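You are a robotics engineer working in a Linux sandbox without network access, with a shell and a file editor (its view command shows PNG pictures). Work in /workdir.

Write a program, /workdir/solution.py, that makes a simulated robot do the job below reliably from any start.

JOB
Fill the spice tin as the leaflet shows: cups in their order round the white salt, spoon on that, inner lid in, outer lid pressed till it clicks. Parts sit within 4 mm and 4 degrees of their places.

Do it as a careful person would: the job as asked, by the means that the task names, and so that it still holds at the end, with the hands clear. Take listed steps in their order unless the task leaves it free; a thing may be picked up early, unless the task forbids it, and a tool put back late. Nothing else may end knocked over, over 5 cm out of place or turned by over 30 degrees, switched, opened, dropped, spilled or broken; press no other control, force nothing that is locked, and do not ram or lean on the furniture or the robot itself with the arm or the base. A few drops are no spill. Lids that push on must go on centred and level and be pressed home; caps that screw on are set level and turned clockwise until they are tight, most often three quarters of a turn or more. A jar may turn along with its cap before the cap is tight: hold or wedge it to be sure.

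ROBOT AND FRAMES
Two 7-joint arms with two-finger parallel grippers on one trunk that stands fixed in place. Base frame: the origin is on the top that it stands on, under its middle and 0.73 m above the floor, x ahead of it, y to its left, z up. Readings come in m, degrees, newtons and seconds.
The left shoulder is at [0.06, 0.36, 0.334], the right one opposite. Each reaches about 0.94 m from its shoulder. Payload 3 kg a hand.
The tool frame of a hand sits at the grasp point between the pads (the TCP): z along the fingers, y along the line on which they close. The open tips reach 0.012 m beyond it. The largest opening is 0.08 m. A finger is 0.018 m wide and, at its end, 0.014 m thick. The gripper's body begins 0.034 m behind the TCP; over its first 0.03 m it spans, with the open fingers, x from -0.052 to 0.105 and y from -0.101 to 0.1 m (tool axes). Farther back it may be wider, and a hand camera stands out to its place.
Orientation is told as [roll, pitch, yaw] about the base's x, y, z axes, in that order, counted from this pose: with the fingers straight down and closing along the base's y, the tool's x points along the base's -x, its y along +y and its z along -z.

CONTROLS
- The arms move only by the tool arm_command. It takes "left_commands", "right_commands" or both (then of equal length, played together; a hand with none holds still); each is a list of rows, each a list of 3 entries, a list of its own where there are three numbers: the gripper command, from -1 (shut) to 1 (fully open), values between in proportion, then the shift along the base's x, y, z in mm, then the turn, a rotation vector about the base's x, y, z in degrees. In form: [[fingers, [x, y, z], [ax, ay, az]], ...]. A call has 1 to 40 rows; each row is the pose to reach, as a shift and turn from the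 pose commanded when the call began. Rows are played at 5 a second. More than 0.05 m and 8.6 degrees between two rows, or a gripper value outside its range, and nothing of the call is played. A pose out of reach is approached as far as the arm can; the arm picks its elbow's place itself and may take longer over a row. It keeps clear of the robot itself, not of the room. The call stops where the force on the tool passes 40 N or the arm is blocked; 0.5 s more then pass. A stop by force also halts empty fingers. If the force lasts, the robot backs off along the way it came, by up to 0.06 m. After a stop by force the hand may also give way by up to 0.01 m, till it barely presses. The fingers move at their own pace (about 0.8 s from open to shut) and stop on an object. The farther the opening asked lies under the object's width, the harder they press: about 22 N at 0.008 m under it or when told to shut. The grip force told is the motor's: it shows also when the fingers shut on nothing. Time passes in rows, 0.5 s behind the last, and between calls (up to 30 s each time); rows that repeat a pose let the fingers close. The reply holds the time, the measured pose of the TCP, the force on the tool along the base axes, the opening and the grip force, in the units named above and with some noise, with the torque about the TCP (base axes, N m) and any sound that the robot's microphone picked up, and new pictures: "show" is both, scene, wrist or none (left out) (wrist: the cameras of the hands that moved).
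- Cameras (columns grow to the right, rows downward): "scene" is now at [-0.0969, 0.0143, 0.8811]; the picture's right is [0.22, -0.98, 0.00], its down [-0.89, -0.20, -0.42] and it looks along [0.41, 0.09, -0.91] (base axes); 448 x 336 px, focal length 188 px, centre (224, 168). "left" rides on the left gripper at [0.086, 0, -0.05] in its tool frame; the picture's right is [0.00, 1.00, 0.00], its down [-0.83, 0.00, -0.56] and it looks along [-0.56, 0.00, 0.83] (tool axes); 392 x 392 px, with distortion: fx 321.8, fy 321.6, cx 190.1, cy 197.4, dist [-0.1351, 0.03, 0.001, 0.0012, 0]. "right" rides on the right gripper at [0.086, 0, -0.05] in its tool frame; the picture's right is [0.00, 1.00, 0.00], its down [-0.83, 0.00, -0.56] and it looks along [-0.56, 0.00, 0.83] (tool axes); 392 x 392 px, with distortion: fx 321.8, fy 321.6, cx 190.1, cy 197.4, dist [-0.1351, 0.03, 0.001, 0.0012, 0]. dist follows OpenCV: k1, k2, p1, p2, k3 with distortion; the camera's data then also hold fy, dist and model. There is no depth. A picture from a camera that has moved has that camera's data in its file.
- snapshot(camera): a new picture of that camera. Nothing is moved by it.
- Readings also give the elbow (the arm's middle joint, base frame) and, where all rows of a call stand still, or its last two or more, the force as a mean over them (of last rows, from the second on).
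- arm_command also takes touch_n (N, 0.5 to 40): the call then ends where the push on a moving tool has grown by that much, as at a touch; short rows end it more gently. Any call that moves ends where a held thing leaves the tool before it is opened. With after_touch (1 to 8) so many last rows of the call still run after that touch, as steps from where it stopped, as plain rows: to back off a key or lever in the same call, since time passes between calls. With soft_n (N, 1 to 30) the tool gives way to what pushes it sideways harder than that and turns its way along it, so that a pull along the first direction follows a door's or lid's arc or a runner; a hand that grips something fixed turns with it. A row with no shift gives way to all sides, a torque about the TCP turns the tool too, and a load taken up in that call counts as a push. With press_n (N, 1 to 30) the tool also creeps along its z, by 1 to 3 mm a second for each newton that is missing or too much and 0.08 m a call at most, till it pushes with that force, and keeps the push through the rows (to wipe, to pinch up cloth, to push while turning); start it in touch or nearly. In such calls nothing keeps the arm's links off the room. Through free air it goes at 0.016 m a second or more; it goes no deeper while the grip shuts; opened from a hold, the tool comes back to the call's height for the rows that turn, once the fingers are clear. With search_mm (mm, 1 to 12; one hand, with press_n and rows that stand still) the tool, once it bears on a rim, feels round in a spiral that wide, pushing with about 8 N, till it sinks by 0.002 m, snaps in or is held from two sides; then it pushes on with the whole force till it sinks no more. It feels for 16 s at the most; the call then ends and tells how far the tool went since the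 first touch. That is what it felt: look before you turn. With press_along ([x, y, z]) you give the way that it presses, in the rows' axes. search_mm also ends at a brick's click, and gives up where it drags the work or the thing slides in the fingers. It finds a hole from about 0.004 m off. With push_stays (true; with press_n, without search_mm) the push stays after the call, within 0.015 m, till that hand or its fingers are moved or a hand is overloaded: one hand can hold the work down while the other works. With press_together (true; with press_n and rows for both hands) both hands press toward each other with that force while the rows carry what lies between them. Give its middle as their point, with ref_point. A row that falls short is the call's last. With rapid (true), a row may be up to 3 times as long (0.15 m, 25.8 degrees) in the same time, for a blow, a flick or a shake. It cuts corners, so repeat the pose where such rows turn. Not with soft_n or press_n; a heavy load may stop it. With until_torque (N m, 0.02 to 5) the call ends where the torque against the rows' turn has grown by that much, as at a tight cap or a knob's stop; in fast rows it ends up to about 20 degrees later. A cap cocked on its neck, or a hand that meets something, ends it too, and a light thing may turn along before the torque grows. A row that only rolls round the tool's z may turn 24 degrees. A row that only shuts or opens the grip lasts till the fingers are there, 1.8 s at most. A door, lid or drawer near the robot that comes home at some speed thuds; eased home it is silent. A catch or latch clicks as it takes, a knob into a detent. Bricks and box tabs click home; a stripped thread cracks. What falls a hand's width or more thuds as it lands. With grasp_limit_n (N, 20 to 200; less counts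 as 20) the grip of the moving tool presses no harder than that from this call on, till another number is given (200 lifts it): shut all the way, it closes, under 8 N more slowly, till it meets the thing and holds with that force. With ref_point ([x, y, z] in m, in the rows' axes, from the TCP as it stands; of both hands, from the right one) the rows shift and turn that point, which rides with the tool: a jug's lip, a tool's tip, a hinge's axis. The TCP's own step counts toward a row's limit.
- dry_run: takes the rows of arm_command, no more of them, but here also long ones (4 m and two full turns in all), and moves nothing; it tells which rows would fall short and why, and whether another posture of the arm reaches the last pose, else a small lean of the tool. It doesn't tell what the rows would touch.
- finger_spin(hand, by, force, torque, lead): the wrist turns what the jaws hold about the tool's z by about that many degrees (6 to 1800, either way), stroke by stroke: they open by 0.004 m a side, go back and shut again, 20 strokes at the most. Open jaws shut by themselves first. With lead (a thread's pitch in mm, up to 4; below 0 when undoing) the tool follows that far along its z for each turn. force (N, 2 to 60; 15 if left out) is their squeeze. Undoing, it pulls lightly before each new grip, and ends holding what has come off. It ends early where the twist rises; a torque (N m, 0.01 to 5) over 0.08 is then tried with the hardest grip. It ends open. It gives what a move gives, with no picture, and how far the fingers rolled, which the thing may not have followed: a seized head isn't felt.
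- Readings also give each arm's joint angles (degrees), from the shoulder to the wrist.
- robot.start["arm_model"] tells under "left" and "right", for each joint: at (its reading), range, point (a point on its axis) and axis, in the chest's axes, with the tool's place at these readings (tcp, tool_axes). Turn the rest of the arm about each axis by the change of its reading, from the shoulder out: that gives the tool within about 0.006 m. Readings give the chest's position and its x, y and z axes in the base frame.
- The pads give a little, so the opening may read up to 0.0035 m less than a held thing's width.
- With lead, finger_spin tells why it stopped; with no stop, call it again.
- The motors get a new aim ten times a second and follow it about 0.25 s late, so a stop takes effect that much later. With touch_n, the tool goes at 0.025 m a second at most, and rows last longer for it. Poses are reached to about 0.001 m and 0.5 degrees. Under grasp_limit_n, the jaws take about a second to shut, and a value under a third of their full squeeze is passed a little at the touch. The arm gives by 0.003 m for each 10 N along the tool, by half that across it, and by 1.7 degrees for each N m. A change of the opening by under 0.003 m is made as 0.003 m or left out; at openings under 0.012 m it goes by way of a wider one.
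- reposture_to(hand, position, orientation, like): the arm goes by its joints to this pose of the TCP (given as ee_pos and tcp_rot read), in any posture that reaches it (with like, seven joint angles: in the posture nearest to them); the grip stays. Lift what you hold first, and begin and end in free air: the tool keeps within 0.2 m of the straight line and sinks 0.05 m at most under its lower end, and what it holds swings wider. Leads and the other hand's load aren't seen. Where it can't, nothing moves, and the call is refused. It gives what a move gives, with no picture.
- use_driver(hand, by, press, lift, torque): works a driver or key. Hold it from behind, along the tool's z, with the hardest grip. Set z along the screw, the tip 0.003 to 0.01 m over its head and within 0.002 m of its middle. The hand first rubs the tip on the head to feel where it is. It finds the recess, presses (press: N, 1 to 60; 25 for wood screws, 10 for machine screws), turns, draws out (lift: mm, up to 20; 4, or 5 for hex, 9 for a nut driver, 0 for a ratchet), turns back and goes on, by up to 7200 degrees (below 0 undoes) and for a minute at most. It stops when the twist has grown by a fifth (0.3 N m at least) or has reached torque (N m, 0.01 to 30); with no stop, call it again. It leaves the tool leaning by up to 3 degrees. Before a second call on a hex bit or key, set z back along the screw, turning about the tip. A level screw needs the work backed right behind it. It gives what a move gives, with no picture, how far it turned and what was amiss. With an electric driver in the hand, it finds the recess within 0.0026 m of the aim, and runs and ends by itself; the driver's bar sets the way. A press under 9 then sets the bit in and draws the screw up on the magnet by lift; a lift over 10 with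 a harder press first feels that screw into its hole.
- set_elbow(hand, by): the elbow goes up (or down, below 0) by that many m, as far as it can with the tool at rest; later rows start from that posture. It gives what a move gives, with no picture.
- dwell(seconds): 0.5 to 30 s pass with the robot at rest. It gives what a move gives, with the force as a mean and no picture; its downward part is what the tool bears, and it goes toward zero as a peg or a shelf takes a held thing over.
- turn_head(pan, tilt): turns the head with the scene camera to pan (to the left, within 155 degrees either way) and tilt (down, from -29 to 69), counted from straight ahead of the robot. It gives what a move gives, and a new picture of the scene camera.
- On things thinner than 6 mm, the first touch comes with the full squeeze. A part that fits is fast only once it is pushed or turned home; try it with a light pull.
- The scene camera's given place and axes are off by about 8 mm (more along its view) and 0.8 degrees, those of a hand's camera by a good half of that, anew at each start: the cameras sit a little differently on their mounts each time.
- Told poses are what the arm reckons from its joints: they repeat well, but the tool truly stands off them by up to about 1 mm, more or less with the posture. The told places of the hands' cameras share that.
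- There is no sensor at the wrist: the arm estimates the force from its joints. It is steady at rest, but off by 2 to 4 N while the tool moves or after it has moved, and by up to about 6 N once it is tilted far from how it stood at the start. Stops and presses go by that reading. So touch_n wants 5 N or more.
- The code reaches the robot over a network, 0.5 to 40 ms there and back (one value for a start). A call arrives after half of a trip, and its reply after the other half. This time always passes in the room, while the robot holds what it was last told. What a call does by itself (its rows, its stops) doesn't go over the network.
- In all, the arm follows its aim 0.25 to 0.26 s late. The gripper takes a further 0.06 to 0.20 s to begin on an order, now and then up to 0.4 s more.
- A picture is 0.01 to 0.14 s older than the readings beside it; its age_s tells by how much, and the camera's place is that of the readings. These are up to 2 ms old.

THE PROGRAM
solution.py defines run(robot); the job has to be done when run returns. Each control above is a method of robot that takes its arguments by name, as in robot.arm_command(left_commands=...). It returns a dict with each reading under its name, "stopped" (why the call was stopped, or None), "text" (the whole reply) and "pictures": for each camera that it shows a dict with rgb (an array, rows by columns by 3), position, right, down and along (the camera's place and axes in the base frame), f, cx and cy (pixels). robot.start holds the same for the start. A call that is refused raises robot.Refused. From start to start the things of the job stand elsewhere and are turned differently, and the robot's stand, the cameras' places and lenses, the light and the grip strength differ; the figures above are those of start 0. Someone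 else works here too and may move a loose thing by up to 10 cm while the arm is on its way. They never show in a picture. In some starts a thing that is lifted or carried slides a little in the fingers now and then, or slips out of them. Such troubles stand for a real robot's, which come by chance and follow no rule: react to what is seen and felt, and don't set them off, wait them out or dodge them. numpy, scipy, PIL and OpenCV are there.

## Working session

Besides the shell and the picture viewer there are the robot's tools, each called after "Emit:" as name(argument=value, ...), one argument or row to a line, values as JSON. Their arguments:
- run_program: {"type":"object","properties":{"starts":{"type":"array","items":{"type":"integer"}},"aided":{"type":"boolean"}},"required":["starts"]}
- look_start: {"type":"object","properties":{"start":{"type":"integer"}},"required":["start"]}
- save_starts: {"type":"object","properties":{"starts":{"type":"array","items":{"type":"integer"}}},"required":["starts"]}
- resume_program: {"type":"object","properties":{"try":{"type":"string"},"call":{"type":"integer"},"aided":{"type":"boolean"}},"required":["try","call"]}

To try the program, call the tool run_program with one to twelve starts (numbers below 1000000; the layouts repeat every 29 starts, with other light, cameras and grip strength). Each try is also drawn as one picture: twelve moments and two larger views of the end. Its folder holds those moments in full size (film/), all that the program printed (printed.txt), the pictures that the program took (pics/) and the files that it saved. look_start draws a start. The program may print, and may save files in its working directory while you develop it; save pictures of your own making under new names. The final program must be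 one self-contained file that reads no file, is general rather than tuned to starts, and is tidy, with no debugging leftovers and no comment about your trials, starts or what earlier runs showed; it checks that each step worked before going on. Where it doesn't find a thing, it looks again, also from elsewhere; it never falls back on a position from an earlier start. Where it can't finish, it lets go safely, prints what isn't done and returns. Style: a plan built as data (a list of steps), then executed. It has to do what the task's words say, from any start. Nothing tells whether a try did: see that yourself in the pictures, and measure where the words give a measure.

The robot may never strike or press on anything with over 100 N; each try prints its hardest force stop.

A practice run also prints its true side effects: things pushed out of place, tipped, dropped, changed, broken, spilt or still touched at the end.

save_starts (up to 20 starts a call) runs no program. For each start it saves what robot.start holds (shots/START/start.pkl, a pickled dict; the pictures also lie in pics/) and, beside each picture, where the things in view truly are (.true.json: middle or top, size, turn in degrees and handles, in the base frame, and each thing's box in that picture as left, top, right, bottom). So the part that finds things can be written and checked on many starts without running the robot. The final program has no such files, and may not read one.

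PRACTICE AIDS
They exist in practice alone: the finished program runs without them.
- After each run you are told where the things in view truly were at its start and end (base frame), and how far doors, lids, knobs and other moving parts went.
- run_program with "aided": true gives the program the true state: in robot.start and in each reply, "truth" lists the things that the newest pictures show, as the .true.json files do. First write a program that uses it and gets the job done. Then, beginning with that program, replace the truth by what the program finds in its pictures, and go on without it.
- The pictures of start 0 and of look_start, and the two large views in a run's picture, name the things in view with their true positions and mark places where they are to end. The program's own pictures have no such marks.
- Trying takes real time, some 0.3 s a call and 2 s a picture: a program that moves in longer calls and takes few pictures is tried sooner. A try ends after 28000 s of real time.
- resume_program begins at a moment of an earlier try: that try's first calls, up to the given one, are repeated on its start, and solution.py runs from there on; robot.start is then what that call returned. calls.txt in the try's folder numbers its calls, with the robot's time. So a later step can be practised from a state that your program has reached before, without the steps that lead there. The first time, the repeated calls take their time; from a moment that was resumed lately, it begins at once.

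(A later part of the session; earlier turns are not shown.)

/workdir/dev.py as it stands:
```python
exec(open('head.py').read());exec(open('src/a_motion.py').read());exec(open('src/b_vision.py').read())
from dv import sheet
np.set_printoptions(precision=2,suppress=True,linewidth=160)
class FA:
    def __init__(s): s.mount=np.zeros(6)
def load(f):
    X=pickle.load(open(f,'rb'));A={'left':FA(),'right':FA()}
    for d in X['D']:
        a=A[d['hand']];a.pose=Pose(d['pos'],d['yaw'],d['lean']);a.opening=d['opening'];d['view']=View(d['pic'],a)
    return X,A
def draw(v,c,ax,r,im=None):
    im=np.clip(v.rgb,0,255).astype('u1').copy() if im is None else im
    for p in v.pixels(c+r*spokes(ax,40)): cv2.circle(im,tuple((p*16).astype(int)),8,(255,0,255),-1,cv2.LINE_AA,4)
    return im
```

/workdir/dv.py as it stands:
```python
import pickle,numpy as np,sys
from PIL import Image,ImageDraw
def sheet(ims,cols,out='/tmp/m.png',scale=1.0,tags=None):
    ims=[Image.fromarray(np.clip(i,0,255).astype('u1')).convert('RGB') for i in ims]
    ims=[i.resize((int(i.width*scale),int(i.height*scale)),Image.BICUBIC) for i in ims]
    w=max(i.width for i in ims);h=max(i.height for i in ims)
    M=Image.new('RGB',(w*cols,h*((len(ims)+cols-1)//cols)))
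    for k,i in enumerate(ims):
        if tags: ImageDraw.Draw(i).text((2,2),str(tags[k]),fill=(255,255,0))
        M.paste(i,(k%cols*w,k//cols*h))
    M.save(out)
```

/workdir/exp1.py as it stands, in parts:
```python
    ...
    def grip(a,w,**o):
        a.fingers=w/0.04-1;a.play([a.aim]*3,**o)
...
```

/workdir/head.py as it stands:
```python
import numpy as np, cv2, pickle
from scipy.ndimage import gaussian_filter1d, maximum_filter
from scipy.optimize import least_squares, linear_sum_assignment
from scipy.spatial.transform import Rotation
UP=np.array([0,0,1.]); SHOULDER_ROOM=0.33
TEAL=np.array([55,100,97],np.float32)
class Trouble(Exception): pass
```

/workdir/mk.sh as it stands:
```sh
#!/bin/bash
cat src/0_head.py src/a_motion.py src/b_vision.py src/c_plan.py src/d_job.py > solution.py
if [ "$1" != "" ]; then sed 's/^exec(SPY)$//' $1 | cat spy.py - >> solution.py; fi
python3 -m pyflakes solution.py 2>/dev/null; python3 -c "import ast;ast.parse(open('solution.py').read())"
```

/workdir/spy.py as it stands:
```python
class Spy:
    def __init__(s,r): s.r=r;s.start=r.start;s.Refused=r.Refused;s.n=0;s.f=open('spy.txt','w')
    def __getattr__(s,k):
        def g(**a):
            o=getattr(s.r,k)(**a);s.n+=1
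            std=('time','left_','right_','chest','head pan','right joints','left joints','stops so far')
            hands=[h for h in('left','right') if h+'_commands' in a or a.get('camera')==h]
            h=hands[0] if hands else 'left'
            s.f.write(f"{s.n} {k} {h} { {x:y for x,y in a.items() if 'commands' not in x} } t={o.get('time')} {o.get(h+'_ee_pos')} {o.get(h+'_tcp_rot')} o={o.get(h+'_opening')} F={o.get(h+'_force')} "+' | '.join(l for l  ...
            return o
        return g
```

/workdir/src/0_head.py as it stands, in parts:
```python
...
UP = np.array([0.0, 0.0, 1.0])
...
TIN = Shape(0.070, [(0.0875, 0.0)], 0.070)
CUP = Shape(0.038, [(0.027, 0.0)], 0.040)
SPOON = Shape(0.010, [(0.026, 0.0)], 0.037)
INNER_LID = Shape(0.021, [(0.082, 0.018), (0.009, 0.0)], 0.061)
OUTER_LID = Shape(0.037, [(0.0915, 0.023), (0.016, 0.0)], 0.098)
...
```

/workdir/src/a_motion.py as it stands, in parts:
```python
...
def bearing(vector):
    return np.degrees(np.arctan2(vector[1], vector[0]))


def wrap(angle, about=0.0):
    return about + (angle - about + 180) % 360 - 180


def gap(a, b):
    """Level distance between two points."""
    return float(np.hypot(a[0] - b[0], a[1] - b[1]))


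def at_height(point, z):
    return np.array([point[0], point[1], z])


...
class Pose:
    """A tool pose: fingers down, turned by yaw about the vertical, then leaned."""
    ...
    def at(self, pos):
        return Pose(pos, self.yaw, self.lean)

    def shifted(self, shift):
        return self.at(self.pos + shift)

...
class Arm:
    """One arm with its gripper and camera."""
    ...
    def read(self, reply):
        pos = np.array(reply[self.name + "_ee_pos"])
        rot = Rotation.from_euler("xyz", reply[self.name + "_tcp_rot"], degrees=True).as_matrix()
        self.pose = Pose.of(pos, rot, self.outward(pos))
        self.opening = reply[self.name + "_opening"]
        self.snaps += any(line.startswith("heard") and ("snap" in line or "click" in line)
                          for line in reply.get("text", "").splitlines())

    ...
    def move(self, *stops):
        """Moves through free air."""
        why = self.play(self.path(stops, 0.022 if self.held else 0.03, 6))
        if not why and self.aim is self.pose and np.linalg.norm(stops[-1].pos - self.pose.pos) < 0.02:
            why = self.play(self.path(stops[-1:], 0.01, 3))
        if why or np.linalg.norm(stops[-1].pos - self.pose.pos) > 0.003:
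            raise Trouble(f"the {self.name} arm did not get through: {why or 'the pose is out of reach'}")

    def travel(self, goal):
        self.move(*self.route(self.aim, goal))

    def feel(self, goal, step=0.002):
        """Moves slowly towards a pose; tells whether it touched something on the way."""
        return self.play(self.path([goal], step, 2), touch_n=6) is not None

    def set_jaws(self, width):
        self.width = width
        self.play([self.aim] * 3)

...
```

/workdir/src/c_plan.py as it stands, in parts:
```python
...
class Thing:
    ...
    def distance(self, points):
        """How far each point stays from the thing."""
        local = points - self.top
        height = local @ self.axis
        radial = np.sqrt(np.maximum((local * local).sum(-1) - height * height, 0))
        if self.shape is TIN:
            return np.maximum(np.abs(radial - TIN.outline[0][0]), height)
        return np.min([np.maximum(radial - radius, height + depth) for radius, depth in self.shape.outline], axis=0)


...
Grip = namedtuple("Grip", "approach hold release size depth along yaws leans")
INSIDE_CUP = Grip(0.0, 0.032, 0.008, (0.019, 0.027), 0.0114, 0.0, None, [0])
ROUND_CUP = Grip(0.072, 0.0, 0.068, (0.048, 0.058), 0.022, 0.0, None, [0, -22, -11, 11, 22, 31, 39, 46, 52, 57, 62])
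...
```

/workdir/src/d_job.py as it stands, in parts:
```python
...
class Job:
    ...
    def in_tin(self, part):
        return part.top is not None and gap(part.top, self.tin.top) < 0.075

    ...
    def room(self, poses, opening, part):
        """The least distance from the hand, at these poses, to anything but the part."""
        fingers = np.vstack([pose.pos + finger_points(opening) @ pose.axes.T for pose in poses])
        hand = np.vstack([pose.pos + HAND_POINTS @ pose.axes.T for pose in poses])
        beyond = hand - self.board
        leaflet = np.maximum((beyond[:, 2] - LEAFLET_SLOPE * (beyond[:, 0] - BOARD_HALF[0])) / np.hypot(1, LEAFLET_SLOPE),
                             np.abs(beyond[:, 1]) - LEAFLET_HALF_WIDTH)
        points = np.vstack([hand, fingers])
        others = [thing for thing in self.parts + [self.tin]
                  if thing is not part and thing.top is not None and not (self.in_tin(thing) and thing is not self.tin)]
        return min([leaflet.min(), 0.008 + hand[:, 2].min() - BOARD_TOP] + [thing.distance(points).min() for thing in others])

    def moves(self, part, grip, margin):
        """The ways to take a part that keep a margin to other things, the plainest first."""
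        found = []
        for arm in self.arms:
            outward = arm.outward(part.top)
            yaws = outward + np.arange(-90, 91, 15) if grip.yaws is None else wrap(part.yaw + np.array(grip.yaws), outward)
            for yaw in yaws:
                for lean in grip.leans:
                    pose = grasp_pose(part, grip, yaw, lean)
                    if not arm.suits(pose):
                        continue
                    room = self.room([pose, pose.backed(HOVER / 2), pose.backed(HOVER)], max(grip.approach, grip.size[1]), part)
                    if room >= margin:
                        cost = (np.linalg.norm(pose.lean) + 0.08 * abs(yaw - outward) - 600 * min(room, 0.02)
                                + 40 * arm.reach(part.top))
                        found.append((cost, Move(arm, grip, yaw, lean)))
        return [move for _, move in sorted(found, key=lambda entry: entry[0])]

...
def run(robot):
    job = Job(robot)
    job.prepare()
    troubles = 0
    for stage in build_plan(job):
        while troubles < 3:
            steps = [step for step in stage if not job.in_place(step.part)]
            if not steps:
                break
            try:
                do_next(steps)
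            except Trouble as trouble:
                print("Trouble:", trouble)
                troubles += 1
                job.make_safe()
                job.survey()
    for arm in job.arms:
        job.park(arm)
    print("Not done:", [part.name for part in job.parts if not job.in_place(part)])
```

```bash
cd /workdir && cat runs/014_start1/log.txt
```

```text
no calib left -45 0.19 15
TAKE salt left yaw -70 lean 0 hold (0.019, 0.027)
55 confirm salt left [0. 0. 0.] tilt 0 yaw  miss 
58 under salt left [0. 0. 0.] tilt 0 yaw  miss 
60 hold salt left [0. 0. 0.] tilt 0 yaw  miss 
64 held salt left [0.1 0.6 0.6] tilt 0 yaw  miss 
65 confirm tin left [0. 0. 0.] tilt 0 yaw  miss 
71 again salt left [-0.9  0.5  0.3] tilt 0 yaw  miss [-1.  0.  2.]
TAKE turmeric right yaw 0 lean 22 hold (0.048, 0.058)
75 confirm turmeric right [0. 0. 0.] tilt 21 yaw  miss 
78 under turmeric right [0. 0. 0.] tilt 21 yaw  miss 
80 hold turmeric right [0. 0. 0.] tilt 21 yaw  miss 
84 held turmeric right [-0.9  0.8 -1.2] tilt 0 yaw  miss 
88 again turmeric right [-0.9  1.1 -0.9] tilt 0 yaw  miss 
TAKE turmeric left yaw -53 lean 0 hold (0.019, 0.027)
92 confirm turmeric left [0. 0. 0.] tilt 0 yaw  miss 
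95 under turmeric left [0. 0. 0.] tilt 0 yaw  miss 
97 hold turmeric left [1. 0. 0.] tilt 0 yaw  miss 
101 held turmeric left [ 0.5 -0.1  0.4] tilt 0 yaw  miss 
102 confirm tin left [0. 0. 0.] tilt 0 yaw  miss 
108 again turmeric left [-2.8 -2.9 -0. ] tilt 0 yaw  miss [-2.5 -2.   2. ]
TAKE turmeric right yaw 20 lean 0 hold (0.019, 0.027)
126 confirm turmeric right [0. 0. 0.] tilt 0 yaw  miss 
129 under turmeric right [0. 0. 0.] tilt 0 yaw  miss 
131 hold turmeric right [0. 0. 0.] tilt 0 yaw  miss 
135 held turmeric right [ 0.3 -0.1 -0.3] tilt 0 yaw  miss 
136 confirm tin right [0. 0. 0.] tilt 0 yaw  miss 
142 again turmeric right [ 0.   0.4 -0.1] tilt 0 yaw  miss [-0.5  0.   2. ]
TAKE nigella left yaw -19 lean 0 hold (0.019, 0.027)
146 confirm nigella left [0. 0. 0.] tilt 0 yaw  miss 
149 under nigella left [0. 0. 0.] tilt 0 yaw  miss 
151 hold nigella left [0. 0. 0.] tilt 0 yaw  miss 
155 held nigella left [ 0.3  0.4 -0.1] tilt 0 yaw  miss 
156 confirm tin left [0. 0. 0.] tilt 0 yaw  miss 
162 again nigella left [-1.1  0.7 -0.1] tilt 0 yaw  miss [-1.2 -0.1  2. ]
TAKE chilli left yaw -66 lean 0 hold (0.019, 0.027)
165 confirm chilli left [0. 0. 0.] tilt 0 yaw  miss 
168 under chilli left [0. 0. 0.] tilt 0 yaw  miss 
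170 hold chilli left [1. 1. 0.] tilt 0 yaw  miss 
174 held chilli left [-0.4  0.6  0.3] tilt 0 yaw  miss 
175 confirm tin left [0. 0. 0.] tilt 0 yaw  miss 
181 again chilli left [-0.2  1.   0.1] tilt 0 yaw  miss [0.3 0.9 2. ]
TAKE fennel left yaw -52 lean 0 hold (0.019, 0.027)
184 confirm fennel left [0. 0. 0.] tilt 0 yaw  miss 
187 under fennel left [0. 0. 0.] tilt 0 yaw  miss 
189 hold fennel left [0. 0. 0.] tilt 0 yaw  miss 
193 held fennel left [ 0.5 -0.2 -0.1] tilt 0 yaw  miss 
194 confirm tin left [0. 0. 0.] tilt 0 yaw  miss 
200 again fennel left [ 0.5  0.  -0.1] tilt 0 yaw  miss [0.5 0.  2. ]
TAKE rock salt left yaw -38 lean 0 hold (0.019, 0.027)
203 confirm rock salt left [0. 0. 0.] tilt 0 yaw  miss 
206 under rock salt left [0. 0. 0.] tilt 0 yaw  miss 
208 hold rock salt left [0. 0. 0.] tilt 0 yaw  miss 
212 held rock salt left [0.4 0.3 0.1] tilt 0 yaw  miss 
213 confirm tin left [0. 0. 0.] tilt 0 yaw  miss 
219 again rock salt left [-3.1 -1.4  0.2] tilt 0 yaw  miss [-3.7 -0.9  2. ]
TAKE rock salt right yaw 79 lean 0 hold (0.019, 0.027)
237 confirm rock salt right [0. 0. 0.] tilt 0 yaw  miss 
240 under rock salt right [0. 0. 0.] tilt 0 yaw  miss 
242 hold rock salt right [0. 1. 1.] tilt 0 yaw  miss 
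246 held rock salt right [ 0.2  0.5 -0.8] tilt 0 yaw  miss 
247 confirm tin right [-7.  6.  0.] tilt 0 yaw  miss 
253 again rock salt right [ 1.6  1.4 -1. ] tilt 0 yaw  miss [1.2 1.1 2. ]
TAKE salt right yaw 40 lean 0 hold (0.019, 0.027)
256 confirm salt right [-4.  2.  0.] tilt 0 yaw  miss 
259 under salt right [0. 0. 0.] tilt 0 yaw  miss 
261 hold salt right [0. 0. 0.] tilt 0 yaw  miss 
265 held salt right [-0.   0.2 -0.1] tilt 0 yaw  miss 
266 confirm tin right [0. 0. 0.] tilt 0 yaw  miss 
272 again salt right [-0.2 -1.9 -0. ] tilt 0 yaw  miss [ 0. -2.  2.]
TAKE turmeric right yaw -10 lean 0 hold (0.019, 0.027)
275 confirm turmeric right [-7.  8.  0.] tilt 0 yaw  miss 
```

```bash
cd /workdir && sed -n -e 100,108p -e 211,219p -e 236,253p runs/014_start1/spy.txt | cut -c1-200; cat > t4.py <<'E'
from dev import *
import sys
ims=[];tags=[]
X,A=load(sys.argv[1]+'/data.pkl');ns=[int(a) for a in sys.argv[2:]]
for d in X['D']:
    if not ns or d['n'] in ns: ims.append(d['pic']['rgb']*1.2);tags.append(f"{d['n']} {d['tag']} {d['name']} {d['pos'].round(3)}")
sheet(ims,4,'/tmp/m.png',1.0,tags)
E
sed -i "s#exec(open('head.py').read())#import pickle;exec(open('src/0_head.py').read())#" dev.py; python3 t4.py runs/014_start1 102 108 213 219 237 240 242 247
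```

```text
100 arm_command left {} t=179.8 [0.4025, -0.1189, 0.1357] [-0.1, 0.1, -0.1] o=0.0221 F=[0.1, -0.3, -0.7] 
101 snapshot left {'camera': 'left'} t=None None None o=None F=None taken
102 snapshot left {'camera': 'left'} t=None None None o=None F=None taken
103 arm_command left {} t=180.5 [0.4022, -0.119, 0.1358] [-0.1, 0.1, -0.1] o=0.0221 F=[0.3, -0.3, -0.4] 
104 arm_command left {'touch_n': 6} t=189.1 [0.4014, -0.1191, 0.0568] [-0.1, 0.1, -0.1] o=0.0221 F=[-0.2, 0.7, -0.9] 
105 arm_command left {'touch_n': 6} t=190.4 [0.4018, -0.1191, 0.0541] [0.0, 0.1, -0.1] o=0.0221 F=[-0.5, 1.5, 0.1] stopped in row 4 (left hand): the force on the tool changed by as much as was asked; 
106 arm_command left {} t=192.2 [0.4019, -0.1191, 0.0541] [0.1, 0.1, -0.1] o=0.0083 F=[-0.4, 1.1, -0.8] 
107 arm_command left {} t=193.5 [0.4014, -0.1192, 0.1388] [0.1, 0.1, -0.1] o=0.0083 F=[-0.4, 0.8, 0.3] 
108 snapshot left {'camera': 'left'} t=None None None o=None F=None taken
211 arm_command left {} t=390.1 [0.3174, -0.0709, 0.1362] [0.2, -0.1, -59.9] o=0.022 F=[-0.9, 0.0, -0.3] 
212 snapshot left {'camera': 'left'} t=None None None o=None F=None taken
213 snapshot left {'camera': 'left'} t=None None None o=None F=None taken
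214 arm_command left {} t=390.9 [0.3174, -0.0707, 0.1363] [0.2, -0.1, -59.9] o=0.022 F=[-0.9, 0.1, -0.1] 
215 arm_command left {'touch_n': 6} t=399.4 [0.3173, -0.0704, 0.0574] [0.2, -0.1, -59.9] o=0.0221 F=[0.1, 0.3, 0.9] 
216 arm_command left {'touch_n': 6} t=400.6 [0.3169, -0.0702, 0.0541] [0.2, -0.1, -59.9] o=0.0221 F=[-0.9, 1.3, 1.8] stopped in row 4 (left hand): the force on the tool changed by as much as was asked
217 arm_command left {} t=402.1 [0.3172, -0.0705, 0.0543] [0.2, -0.1, -59.9] o=0.0074 F=[-1.0, 1.4, -0.1] 
218 arm_command left {} t=403.5 [0.3169, -0.07, 0.1391] [0.2, -0.2, -59.9] o=0.0074 F=[0.8, 0.1, -0.7] 
219 snapshot left {'camera': 'left'} t=None None None o=None F=None taken
236 arm_command right {} t=439.4 [0.3134, -0.0719, 0.1392] [0.5, 0.1, 78.4] o=0.0 F=[-0.6, -0.9, 0.9] 
237 snapshot right {'camera': 'right'} t=None None None o=None F=None taken
238 arm_command right {'touch_n': 6} t=442.1 [0.3141, -0.0719, 0.0839] [0.5, 0.1, 78.4] o=0.0 F=[-1.3, 0.1, 0.9] 
239 arm_command right {'touch_n': 6} t=445.6 [0.3139, -0.0719, 0.0545] [0.5, 0.1, 78.5] o=0.0 F=[-0.8, -0.4, 2.2] 
240 snapshot right {'camera': 'right'} t=None None None o=None F=None taken
241 arm_command right {} t=451.6 [0.3148, -0.0721, 0.0546] [0.6, 0.0, 78.4] o=0.0225 F=[1.9, -1.6, 2.0] 
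242 snapshot right {'camera': 'right'} t=None None None o=None F=None taken
243 arm_command right {} t=452.5 [0.3136, -0.0724, 0.0689] [0.5, 0.1, 78.5] o=0.0225 F=[-0.9, -1.2, -1.0] 
244 arm_command right {} t=453.6 [0.3137, -0.0722, 0.1139] [0.6, 0.0, 78.5] o=0.0227 F=[-0.5, 2.4, 0.6] 
245 arm_command right {} t=456.6 [0.3181, -0.0708, 0.1364] [0.7, 0.0, 119.8] o=0.0227 F=[2.0, 0.0, 0.1] 
246 snapshot right {'camera': 'right'} t=None None None o=None F=None taken
247 snapshot right {'camera': 'right'} t=None None None o=None F=None taken
248 arm_command right {} t=457.3 [0.3124, -0.0658, 0.1363] [0.7, 0.0, 119.7] o=0.0227 F=[-0.2, 1.7, 0.7] 
249 arm_command right {'touch_n': 6} t=465.9 [0.312, -0.0656, 0.056] [0.7, 0.0, 119.7] o=0.0227 F=[-2.4, 0.4, 0.5] 
250 arm_command right {'touch_n': 6} t=467.0 [0.3117, -0.0657, 0.0546] [0.7, 0.0, 119.7] o=0.0227 F=[-2.5, 0.3, -1.1] stopped in row 3 (right hand): the force on the tool changed by as much as was ask
251 arm_command right {} t=468.5 [0.3119, -0.0658, 0.0544] [1.0, 0.3, 119.7] o=0.0074 F=[-0.6, 0.5, -0.2] 
252 arm_command right {} t=469.8 [0.3127, -0.0653, 0.1392] [1.1, 0.2, 119.7] o=0.0074 F=[0.4, -0.3, -0.3] 
253 snapshot right {'camera': 'right'} t=None None None o=None F=None taken
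```

View /tmp/m.png

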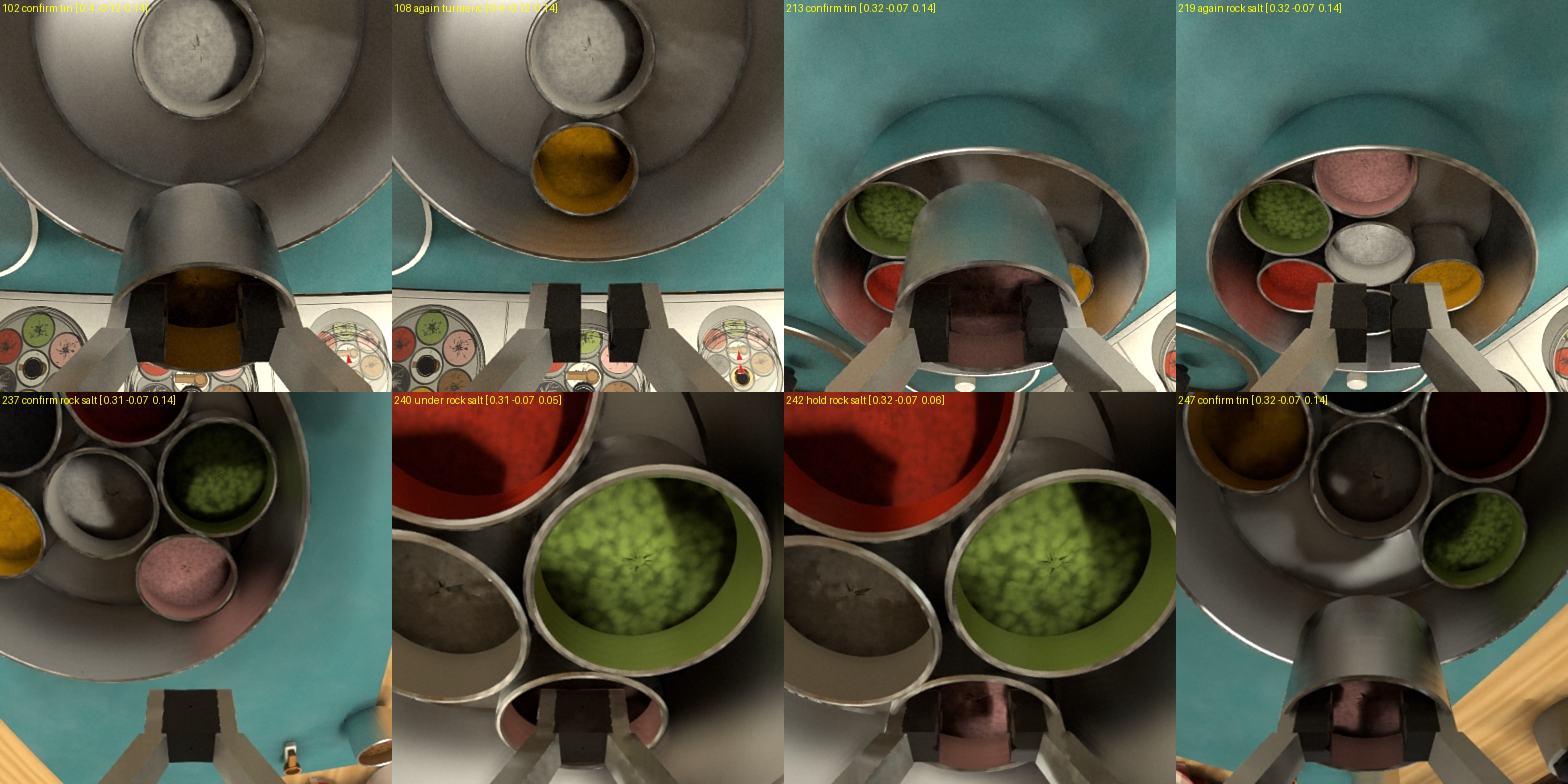

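```bash
cd /workdir && python3 - <<'E'
from dev import *
X,A=load('runs/014_start1/data.pkl')
last={}
for d in X['D']:
    o=[]
    for n,t in d['truth'].items():
        if 'centre' in t and (n in last and last[n]!=t['centre']) and n.replace(' cup','')!=d['name']: o.append((n,t['centre'],t.get('yaw')))
        last[n]=t.get('centre')
    if o: print(d['n'],d['tag'],d['name'],o)
E
cat > exp3.py <<'E'
import pickle
def run(robot):
    robot=Spy(robot)
    L=Arm(robot,'left');L.width=0.032
    def tr(tag):
        r=robot.snapshot(camera='left');T={t['name']:t for t in r['truth']};t=T.get('turmeric cup');print(tag,L.pose.pos,L.opening,t and (t['centre'],t['tilt'],t['yaw']))
    tr('start');p=L.aim
    for w in(0.008,0.008,0.013,0.013,0.016,0.016):
        L.feel(p.at(at_height(p.pos,0.0475)));tr('down')
        L.set_jaws(w);tr(f'released {w}');L.set_jaws(0.032);L.move(L.aim.shifted(0.01*UP));tr('up')
E
cat src/0_head.py src/a_motion.py spy.py exp3.py | sed 's/self.shoulder = np.add.*/self.shoulder = np.array([0.06, 0.36 if name == "left" else -0.36, 0.334])/' > solution.py
```

```text
219 again rock salt [('salt cup', [0.344, -0.119, 0.035], -19.0)]
242 hold rock salt [('spice tin', [0.34, -0.115, 0.047], -87.0), ('salt cup', [0.341, -0.117, 0.035], -17.0), ('turmeric cup', [0.396, -0.113, 0.035], 20.0), ('nigella cup', [0.37, -0.163, 0.035], 34.0), ('chilli cup', [0.315, -0.165, 0.035], 26.0), ('fennel cup', [0.284, -0.118, 0.035], -35.0)]
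246 held rock salt [('spice tin', [0.339, -0.114, 0.047], -87.0), ('salt cup', [0.34, -0.117, 0.035], -16.0), ('turmeric cup', [0.396, -0.112, 0.035], 21.0), ('nigella cup', [0.369, -0.162, 0.035], 34.0), ('chilli cup', [0.314, -0.164, 0.035], 27.0), ('fennel cup', [0.283, -0.118, 0.035], -35.0)]
253 again rock salt [('turmeric cup', [0.395, -0.112, 0.035], 21.0)]
272 again salt [('chilli cup', [0.314, -0.165, 0.035], 27.0)]
```

Emit:
resume_program(
  try="runs/014_start1",
  call=103,
  aided=true,
)

```text
start 1: the program ran to its end; ended at 250 s after 44 calls; force stops 0; side effects: db turmeric is still touched; picture: runs/015_start1/film.png
truly, at the start (base frame, m): spice tin middle [0.346, -0.12, 0.047], turned -90.0 degrees; salt cup middle [0.176, 0.04, 0.031], turned -25.0 degrees; turmeric cup middle [0.146, -0.057, 0.027], turned -114.0 degrees; nigella cup middle [0.513, 0.203, 0.031], turned 75.0 degrees; chilli cup middle [0.332, 0.021, 0.031], turned 78.0 degrees; fennel cup middle [0.251, 0.115, 0.031], turned -90.0 degrees; rock salt cup middle [0.351, 0.129, 0.031], turned 165.0 degrees; cumin cup middle [0.166, 0.166, 0.031], turned -37.0 degrees; spice spoon middle [0.251, 0.205, 0.025], turned -90.0 degrees; inner lid middle [0.443, -0.312, 0.023], turned -90.0 degrees; glass-topped lid middle [0.266, -0.405, 0.031], turned -90.0 degrees; spice tin leaflet middle [0.648, -0.122, 0.133], turned -90.0 degrees; teal styling board middle [0.351, -0.12, 0.006], turned -90.0 degrees
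truly, at the end (base frame, m): spice tin middle [0.346, -0.12, 0.047], turned -90.0 degrees; salt cup middle [0.345, -0.12, 0.035], turned -19.0 degrees; turmeric cup middle [0.4, -0.119, 0.045], turned 39.0 degrees; chilli cup middle [0.332, 0.021, 0.031], turned 78.0 degrees; rock salt cup middle [0.351, 0.129, 0.031], turned 165.0 degrees; inner lid middle [0.443, -0.312, 0.023], turned -90.0 degrees; glass-topped lid middle [0.266, -0.405, 0.031], turned -90.0 degrees; teal styling board middle [0.351, -0.12, 0.006], turned -90.0 degrees; spice tin leaflet middle [0.648, -0.122, 0.133], turned -90.0 degrees
start [ 0.4023 -0.1189  0.1359] 0.0221 ([0.403, -0.119, 0.117], 0, 47.0)
down [ 0.4019 -0.1195  0.0541] 0.0221 ([0.403, -0.12, 0.035], 0, 47.0)
released 0.008 [ 0.4019 -0.1195  0.0541] 0.0083 ([0.4, -0.122, 0.035], 0, 38.0)
up [ 0.4017 -0.1197  0.0639] 0.0227 ([0.401, -0.12, 0.045], 0, 40.0)
down [ 0.4026 -0.1191  0.0542] 0.0227 ([0.402, -0.119, 0.035], 0, 40.0)
released 0.008 [ 0.4018 -0.1187  0.054 ] 0.0074 ([0.401, -0.119, 0.035], 0, 41.0)
up [ 0.4014 -0.1184  0.0635] 0.0227 ([0.401, -0.118, 0.045], 0, 40.0)
down [ 0.4018 -0.1187  0.054 ] 0.0227 ([0.401, -0.119, 0.035], 0, 40.0)
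released 0.013 [ 0.4017 -0.1187  0.054 ] 0.0126 ([0.401, -0.119, 0.035], 0, 40.0)
up [ 0.4014 -0.1184  0.0633] 0.0223 ([0.401, -0.118, 0.045], 0, 40.0)
down [ 0.4018 -0.1196  0.0539] 0.0223 ([0.401, -0.12, 0.035], 0, 40.0)
released 0.013 [ 0.4022 -0.1185  0.0538] 0.0124 ([0.401, -0.119, 0.035], 0, 40.0)
up [ 0.4018 -0.1193  0.0636] 0.0227 ([0.401, -0.119, 0.045], 0, 40.0)
down [ 0.4019 -0.119   0.0538] 0.0227 ([0.401, -0.119, 0.035], 0, 40.0)
released 0.016 [ 0.4018 -0.119   0.0538] 0.0157 ([0.4, -0.119, 0.035], 0, 39.0)
up [ 0.402  -0.1188  0.0632] 0.0223 ([0.401, -0.119, 0.045], 0, 40.0)
down [ 0.4021 -0.1189  0.0537] 0.0223 ([0.401, -0.119, 0.035], 0, 39.0)
released 0.016 [ 0.4021 -0.1189  0.0536] 0.0164 ([0.401, -0.119, 0.035], 0, 39.0)
up [ 0.4021 -0.1186  0.0631] 0.0225 ([0.4, -0.119, 0.045], 0, 39.0)
```

```bash
cd /workdir && cat > exp3.py <<'E'
import pickle
def run(robot):
    robot=Spy(robot)
    L=Arm(robot,'left');L.width=0.032
    def tr():
        r=robot.snapshot(camera='left');T={t['name']:t for t in r['truth']};t=T['turmeric cup'];return np.array(t['centre'])*1000,t['yaw']
    p=L.aim;spot=np.array([0.44,0.09,0.0506])
    L.travel(Pose(spot+[0,0,0.02],-40));L.feel(Pose(spot-[0,0,0.004],-40));L.set_jaws(0.012)
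    for hold,rel in((0.032,[0.012]),(0.0215,[0.012]),(0.0205,[0.012]),(0.032,[0.0185,0.013])):
        o=[]
        for k in range(8):
            c,_=tr()
            L.move(Pose([c[0]/1000+0.001,c[1]/1000,0.0506],-60+k*5.3));L.set_jaws(hold);op=L.opening
            L.move(L.aim.shifted(0.02*UP),Pose(spot+[0,0,0.02],-40),Pose(spot+[0,0,0.004],-40));L.feel(Pose(spot-[0,0,0.005],-40));a,ya=tr();e=a[:2]-1000*L.pose.pos[:2]
            for w in rel: L.set_jaws(w)
            b,yb=tr();o.append(f"{op*1000:.1f} e{e.round(0)} k{(b-a)[:2].round(0)}{wrap(yb-ya):.0f}")
        print(hold,rel,'; '.join(o))
E
cat src/0_head.py src/a_motion.py spy.py exp3.py | sed 's/self.shoulder = np.add.*/self.shoulder = np.array([0.06, 0.36 if name == "left" else -0.36, 0.334])/' > solution.py
```

```text
(no output)
```

Emit:
resume_program(
  try="runs/014_start1",
  call=103,
  aided=true,
)

```text
start 1: the program ran to its end; ended at 488 s after 267 calls; force stops 0; side effects: none; picture: runs/016_start1/film.png
truly, at the start (base frame, m): spice tin middle [0.346, -0.12, 0.047], turned -90.0 degrees; salt cup middle [0.176, 0.04, 0.031], turned -25.0 degrees; turmeric cup middle [0.146, -0.057, 0.027], turned -114.0 degrees; nigella cup middle [0.513, 0.203, 0.031], turned 75.0 degrees; chilli cup middle [0.332, 0.021, 0.031], turned 78.0 degrees; fennel cup middle [0.251, 0.115, 0.031], turned -90.0 degrees; rock salt cup middle [0.351, 0.129, 0.031], turned 165.0 degrees; cumin cup middle [0.166, 0.166, 0.031], turned -37.0 degrees; spice spoon middle [0.251, 0.205, 0.025], turned -90.0 degrees; inner lid middle [0.443, -0.312, 0.023], turned -90.0 degrees; glass-topped lid middle [0.266, -0.405, 0.031], turned -90.0 degrees; spice tin leaflet middle [0.648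, -0.122, 0.133], turned -90.0 degrees; teal styling board middle [0.351, -0.12, 0.006], turned -90.0 degrees
truly, at the end (base frame, m): spice tin middle [0.346, -0.12, 0.047], turned -90.0 degrees; salt cup middle [0.345, -0.12, 0.035], turned -19.0 degrees; turmeric cup middle [0.44, 0.091, 0.031], turned 84.0 degrees; chilli cup middle [0.332, 0.021, 0.031], turned 78.0 degrees; fennel cup middle [0.251, 0.115, 0.031], turned -90.0 degrees; rock salt cup middle [0.351, 0.129, 0.031], turned 165.0 degrees; cumin cup middle [0.166, 0.166, 0.031], turned -37.0 degrees; spice spoon middle [0.251, 0.205, 0.025], turned -90.0 degrees; inner lid middle [0.443, -0.312, 0.023], turned -90.0 degrees; glass-topped lid middle [0.266, -0.405, 0.031], turned -90.0 degrees; teal styling board middle [0.351, -0.12, 0.006], turned -90.0 degrees; spice tin leaflet middle [0.648, -0.122, 0.133], turned -90.0 degrees; red towel middle [0.271, 0.378, 0.025], its own corners [[0.364, 0.306, 0.001], [0.257, 0.398, 0.001], [0.221, 0.312, 0.001], [0.352, 0.422, 0.001]], 21% lying open
0.032 [0.012] 22.7 e[0. 0.] k[ 0. -1.]1; 21.8 e[-0.  0.] k[0. 0.]0; 22.5 e[-0.  1.] k[0. 0.]0; 22.3 e[-0.  1.] k[ 0. -1.]0; 22.7 e[-1.  1.] k[0. 0.]-1; 22.7 e[ 0. -0.] k[0. 1.]0; 21.8 e[-1.  0.] k[0. 0.]0; 22.9 e[-1.  2.] k[0. 2.]7
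0.0215 [0.012] 19.4 e[0. 0.] k[0. 0.]0; 19.1 e[1. 0.] k[0. 0.]0; 19.3 e[0. 1.] k[0. 0.]0; 19.1 e[-0.  1.] k[0. 0.]0; 19.1 e[-0.  1.] k[0. 0.]0; 19.1 e[0. 0.] k[0. 0.]0; 18.7 e[-1.  1.] k[0. 0.]0; 19.3 e[-0.  0.] k[0. 0.]0
0.0205 [0.012] 19.1 e[ 1. -0.] k[0. 1.]0; 18.9 e[0. 1.] k[0. 0.]0; 19.1 e[0. 1.] k[0. 0.]0; 18.7 e[1. 0.] k[0. 0.]0; 18.9 e[0. 0.] k[0. 0.]0; 18.7 e[-0.  1.] k[0. 0.]0; 18.7 e[-0.  0.] k[0. 0.]0; 18.7 e[0. 0.] k[0. 0.]0
0.032 [0.0185, 0.013] 21.8 e[-0.  1.] k[ 2. -2.]-10; 22.0 e[-0.  0.] k[ 1. -2.]9; 22.9 e[0. 0.] k[-1.  0.]-5; 23.2 e[-0.  1.] k[-1.  1.]-6; 22.3 e[0. 1.] k[0. 0.]0; 22.7 e[0. 1.] k[-1.  0.]5; 22.0 e[-1.  1.] k[ 2. -3.]10; 22.1 e[-1.  1.] k[1. 0.]0
```

```bash
cd /workdir && python3 - <<'E'
import re
def sub(f,a,b):
    s=open(f).read();assert a in s,a;open(f,'w').write(s.replace(a,b))
sub('src/0_head.py','[(0.027, 0.0)], 0.040)','[(0.027, 0.0)], 0.042)')
sub('src/0_head.py','[(0.026, 0.0)], 0.037)','[(0.026, 0.0)], 0.039)')
sub('src/0_head.py','(0.009, 0.0)], 0.061)','(0.009, 0.0)], 0.063)')
sub('src/c_plan.py','Grip(0.0, 0.032, 0.008, (0.019, 0.027)','Grip(0.0, 0.023, 0.0125, (0.017, 0.0218)')
sub('src/c_plan.py','''        if self.shape is TIN:
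            return np.maximum(np.abs(radial - TIN.outline[0][0]), height)
''','')
sub('src/d_job.py','''        points = np.vstack([hand, fingers])
        others = [thing for thing in self.parts + [self.tin]
                  if thing is not part and thing.top is not None and not (self.in_tin(thing) and thing is not self.tin)]
''','''        in_tin = gap(poses[0].pos, self.tin.top) < 0.075
        points = hand if in_tin else np.vstack([hand, fingers])
        others = [self.tin] + [thing for thing in self.parts if thing is not part and thing.top is not None]
''')
sub('src/d_job.py','''            yaws = outward + np.arange(-90, 91, 15) if grip.yaws is None else wrap(part.yaw + np.array(grip.yaws), outward)
            for yaw in yaws:
''','''            yaws = outward + np.arange(-90, 91, 15) if grip.yaws is None else part.yaw + np.array(grip.yaws)
            if part.shape is CUP and 0.025 < gap(part.top, self.tin.top) < 0.075:
                yaws = bearing(part.top - self.tin.top) + np.array([0, 180])
            for yaw in wrap(yaws, outward):
''')
sub('src/d_job.py','while troubles < 3','while troubles < 4')
E
./mk.sh aided.py
```

```text
(no output)
```

Emit:
run_program(
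  starts=[1,17],
  aided=true,
)

```text
start 1: the program ran to its end; ended at 518 s after 297 calls; force stops 0; side effects: none; picture: runs/017_start1/film.png
truly, at the start (base frame, m): spice tin middle [0.346, -0.12, 0.047], turned -90.0 degrees; salt cup middle [0.176, 0.04, 0.031], turned -25.0 degrees; turmeric cup middle [0.146, -0.057, 0.027], turned -114.0 degrees; nigella cup middle [0.513, 0.203, 0.031], turned 75.0 degrees; chilli cup middle [0.332, 0.021, 0.031], turned 78.0 degrees; fennel cup middle [0.251, 0.115, 0.031], turned -90.0 degrees; rock salt cup middle [0.351, 0.129, 0.031], turned 165.0 degrees; cumin cup middle [0.166, 0.166, 0.031], turned -37.0 degrees; spice spoon middle [0.251, 0.205, 0.025], turned -90.0 degrees; inner lid middle [0.443, -0.312, 0.023], turned -90.0 degrees; glass-topped lid middle [0.266, -0.405, 0.031], turned -90.0 degrees; spice tin leaflet middle [0.648, -0.122, 0.133], turned -90.0 degrees; teal styling board middle [0.351, -0.12, 0.006], turned -90.0 degrees
truly, at the end (base frame, m): spice tin middle [0.346, -0.12, 0.047], turned -90.0 degrees; salt cup middle [0.346, -0.121, 0.035], turned -16.0 degrees; turmeric cup middle [0.402, -0.119, 0.035], turned 48.0 degrees; nigella cup middle [0.374, -0.169, 0.035], turned 34.0 degrees; chilli cup middle [0.318, -0.17, 0.035], turned 52.0 degrees; fennel cup middle [0.29, -0.12, 0.035], turned -38.0 degrees; rock salt cup middle [0.319, -0.071, 0.035], turned 143.0 degrees; cumin cup middle [0.374, -0.072, 0.035], turned -56.0 degrees; inner lid middle [0.443, -0.312, 0.023], turned -90.0 degrees; glass-topped lid middle [0.266, -0.405, 0.031], turned -90.0 degrees; spice tin leaflet middle [0.648, -0.122, 0.133], turned -90.0 degrees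; teal styling board middle [0.351, -0.12, 0.006], turned -90.0 degrees; red towel middle [0.271, 0.378, 0.025], its own corners [[0.364, 0.306, 0.001], [0.257, 0.398, 0.001], [0.221, 0.312, 0.001], [0.352, 0.422, 0.001]], 21% lying open
Trouble: chilli moved
Trouble: the spoon does not sit in its place
Trouble: the hand met something on its way to the spoon
Trouble: the hand met something on its way to the spoon
Not done: ['spoon', 'inner lid', 'outer lid']

start 17: the program ran to its end; ended at 608 s after 573 calls; force stops 0; side effects: db salt is still touched; picture: runs/017_start17/film.png
truly, at the start (base frame, m): spice tin middle [0.337, 0.047, 0.047], turned -91.0 degrees; salt cup middle [0.143, 0.238, 0.027], turned -54.0 degrees; turmeric cup middle [0.265, 0.206, 0.031], turned -89.0 degrees; nigella cup middle [0.187, 0.338, 0.031], turned 5.0 degrees; chilli cup middle [0.368, 0.184, 0.031], turned 122.0 degrees; fennel cup middle [0.246, 0.283, 0.031], turned -91.0 degrees; rock salt cup middle [0.385, 0.287, 0.031], turned -125.0 degrees; cumin cup middle [0.18, 0.156, 0.031], turned 97.0 degrees; inner lid middle [0.431, -0.147, 0.023], turned -91.0 degrees; glass-topped lid middle [0.252, -0.237, 0.031], turned -91.0 degrees; red towel middle [0.271, 0.528, 0.025], its own corners [[0.364, 0.456, 0.001], [0.257, 0.548, 0.001], [0.221, 0.462, 0.001], [0.352, 0.572, 0.001]], 21% lying open; spice tin leaflet middle [0.646, 0.03, 0.133], turned -90.0 degrees
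truly, at the end (base frame, m): spice tin middle [0.337, 0.047, 0.047], turned -91.0 degrees; salt cup middle [0.297, 0.698, 0.265], turned 117.0 degrees; turmeric cup middle [0.393, 0.047, 0.035], turned -160.0 degrees; nigella cup middle [0.365, -0.002, 0.035], turned 30.0 degrees; chilli cup middle [0.309, -0.002, 0.035], turned 92.0 degrees; fennel cup middle [0.281, 0.046, 0.035], turned -180.0 degrees; rock salt cup middle [0.309, 0.096, 0.035], turned -173.0 degrees; cumin cup middle [0.366, 0.096, 0.035], turned 171.0 degrees; spice spoon middle [0.3, 0.699, 0.271], turned 49.0 degrees; inner lid middle [0.431, -0.147, 0.023], turned -91.0 degrees; glass-topped lid middle [0.252, -0.237, 0.031], turned -91.0 degrees; red towel middle [0.271, 0.528, 0.025], its own corners [[0.364, 0.456, 0.001], [0.257, 0.548, 0.001], [0.221, 0.462, 0.001], [0.352, 0.572, 0.001]], 21% lying open; spoon rest middle [0.248, 0.373, 0.016], turned -91.0 degrees
Trouble: the spoon does not sit in its place
Trouble: there is no clear way to the spoon
Trouble: there is no clear way to the spoon
Trouble: there is no clear way to the spoon
Not done: ['salt', 'spoon', 'inner lid', 'outer lid']
```

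```bash
cd /workdir && cat > lg.sh <<'E'
#!/bin/bash
for d in "$@"; do echo "== $d"; grep -v -E '(confirm|under|hold|held) .*\[ ?-?[01]\.[0-9 ] +-?[01]\.[0-9 ] +-?[01]\.[0-9 ]?\]|\[0\. 0\. 0\.\]|\[ ?-?[01]\. +-?[01]\. +-?[01]\.\] tilt [0-9]+ yaw [-0-9]* miss $' $d/log.txt | sed 's/ hold (.*//; s/yaw  //; s/tilt 0 //; s/miss $//' | tr '\n' ';' ; echo; done
E
chmod +x lg.sh; ./lg.sh runs/017*
```

```text
== runs/017_start1
no calib left -45 0.19 15;TAKE salt left yaw -70 lean 0;71 again salt left [-2.   1.5  0.2] miss [-2.  1.  0.];TAKE turmeric right yaw 0 lean 22;88 again turmeric right [-1.4  0.1 -1. ] ;TAKE turmeric left yaw -53 lean 0;108 again turmeric left [-0.3  0.5  0.3] miss [-0.5  1.   0. ];TAKE nigella left yaw -19 lean 0;127 again nigella left [-0.3 -0.  -0.1] miss [-0.2 -0.1  0. ];TAKE chilli left yaw -66 lean 0;133 under chilli left [95. 31.  0.] ;TAKE chilli left yaw -85 lean 0;167 again chilli left [ 0.7 -1.1  0. ] miss [ 0.3 -1.1  0. ];TAKE fennel left yaw -52 lean 0;186 again fennel left [ 0.6 -0.1  0.2] miss [0.5 0.  0. ];TAKE rock salt left yaw -38 lean 0;205 again rock salt left [ 0.9 -0.4  0.4] miss [1.3 0.1 0. ];TAKE cumin right yaw 79 lean 0;225 again cumin right [ 0.4 -0.2 -0.2] miss [-0.2 -0.9  0. ];TAKE spoon right yaw 90 lean 0;243 again spoon right [ 1.9 -0.2  0.3] yaw 93 miss [ 2.  1. -5.];TAKE spoon right yaw 93 lean 0;TAKE spoon right yaw 93 lean 0;
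== runs/017_start17
TAKE turmeric right yaw 70 lean 0;86 again turmeric right [-0.3 -0.1 -0.1] miss [-0.5  0.   0. ];TAKE chilli left yaw -90 lean 0;141 again chilli left [-0.1 -0.3 -0.1] miss [ 0.2 -0.1  0. ];TAKE fennel right yaw 89 lean 0;199 again fennel right [ 0.4 -0.9  0.1] miss [ 0.5 -1.   0. ];TAKE rock salt left yaw -13 lean 0;255 again rock salt left [ 0.6 -0.5 -0.1] miss [0.2 0.1 0. ];TAKE cumin right yaw -13 lean 0;311 again cumin right [0.6 0.2 0.1] miss [0.7 0.1 0. ];TAKE salt left yaw -43 lean 57;376 again salt left [-0.2  0.6 -0.8] ;TAKE salt left yaw -2 lean 0;395 again salt left [-0.4 -0.2 -0.3] miss [-1.  0.  0.];TAKE nigella left yaw -40 lean 57;460 again nigella left [-0.6  0.3 -0.1] ;TAKE nigella left yaw -2 lean 0;479 again nigella left [-0.3 -0.1 -0. ] miss [-0.3 -0.1  0. ];TAKE spoon left yaw -1 lean 34;498 again spoon left [-0.7 -1.1  0.2] yaw 90 ;TAKE spoon left yaw -90 lean 0;516 again spoon left [-0.5 -0.1 85. ] yaw 91 miss [-1.  1. 80.];
```

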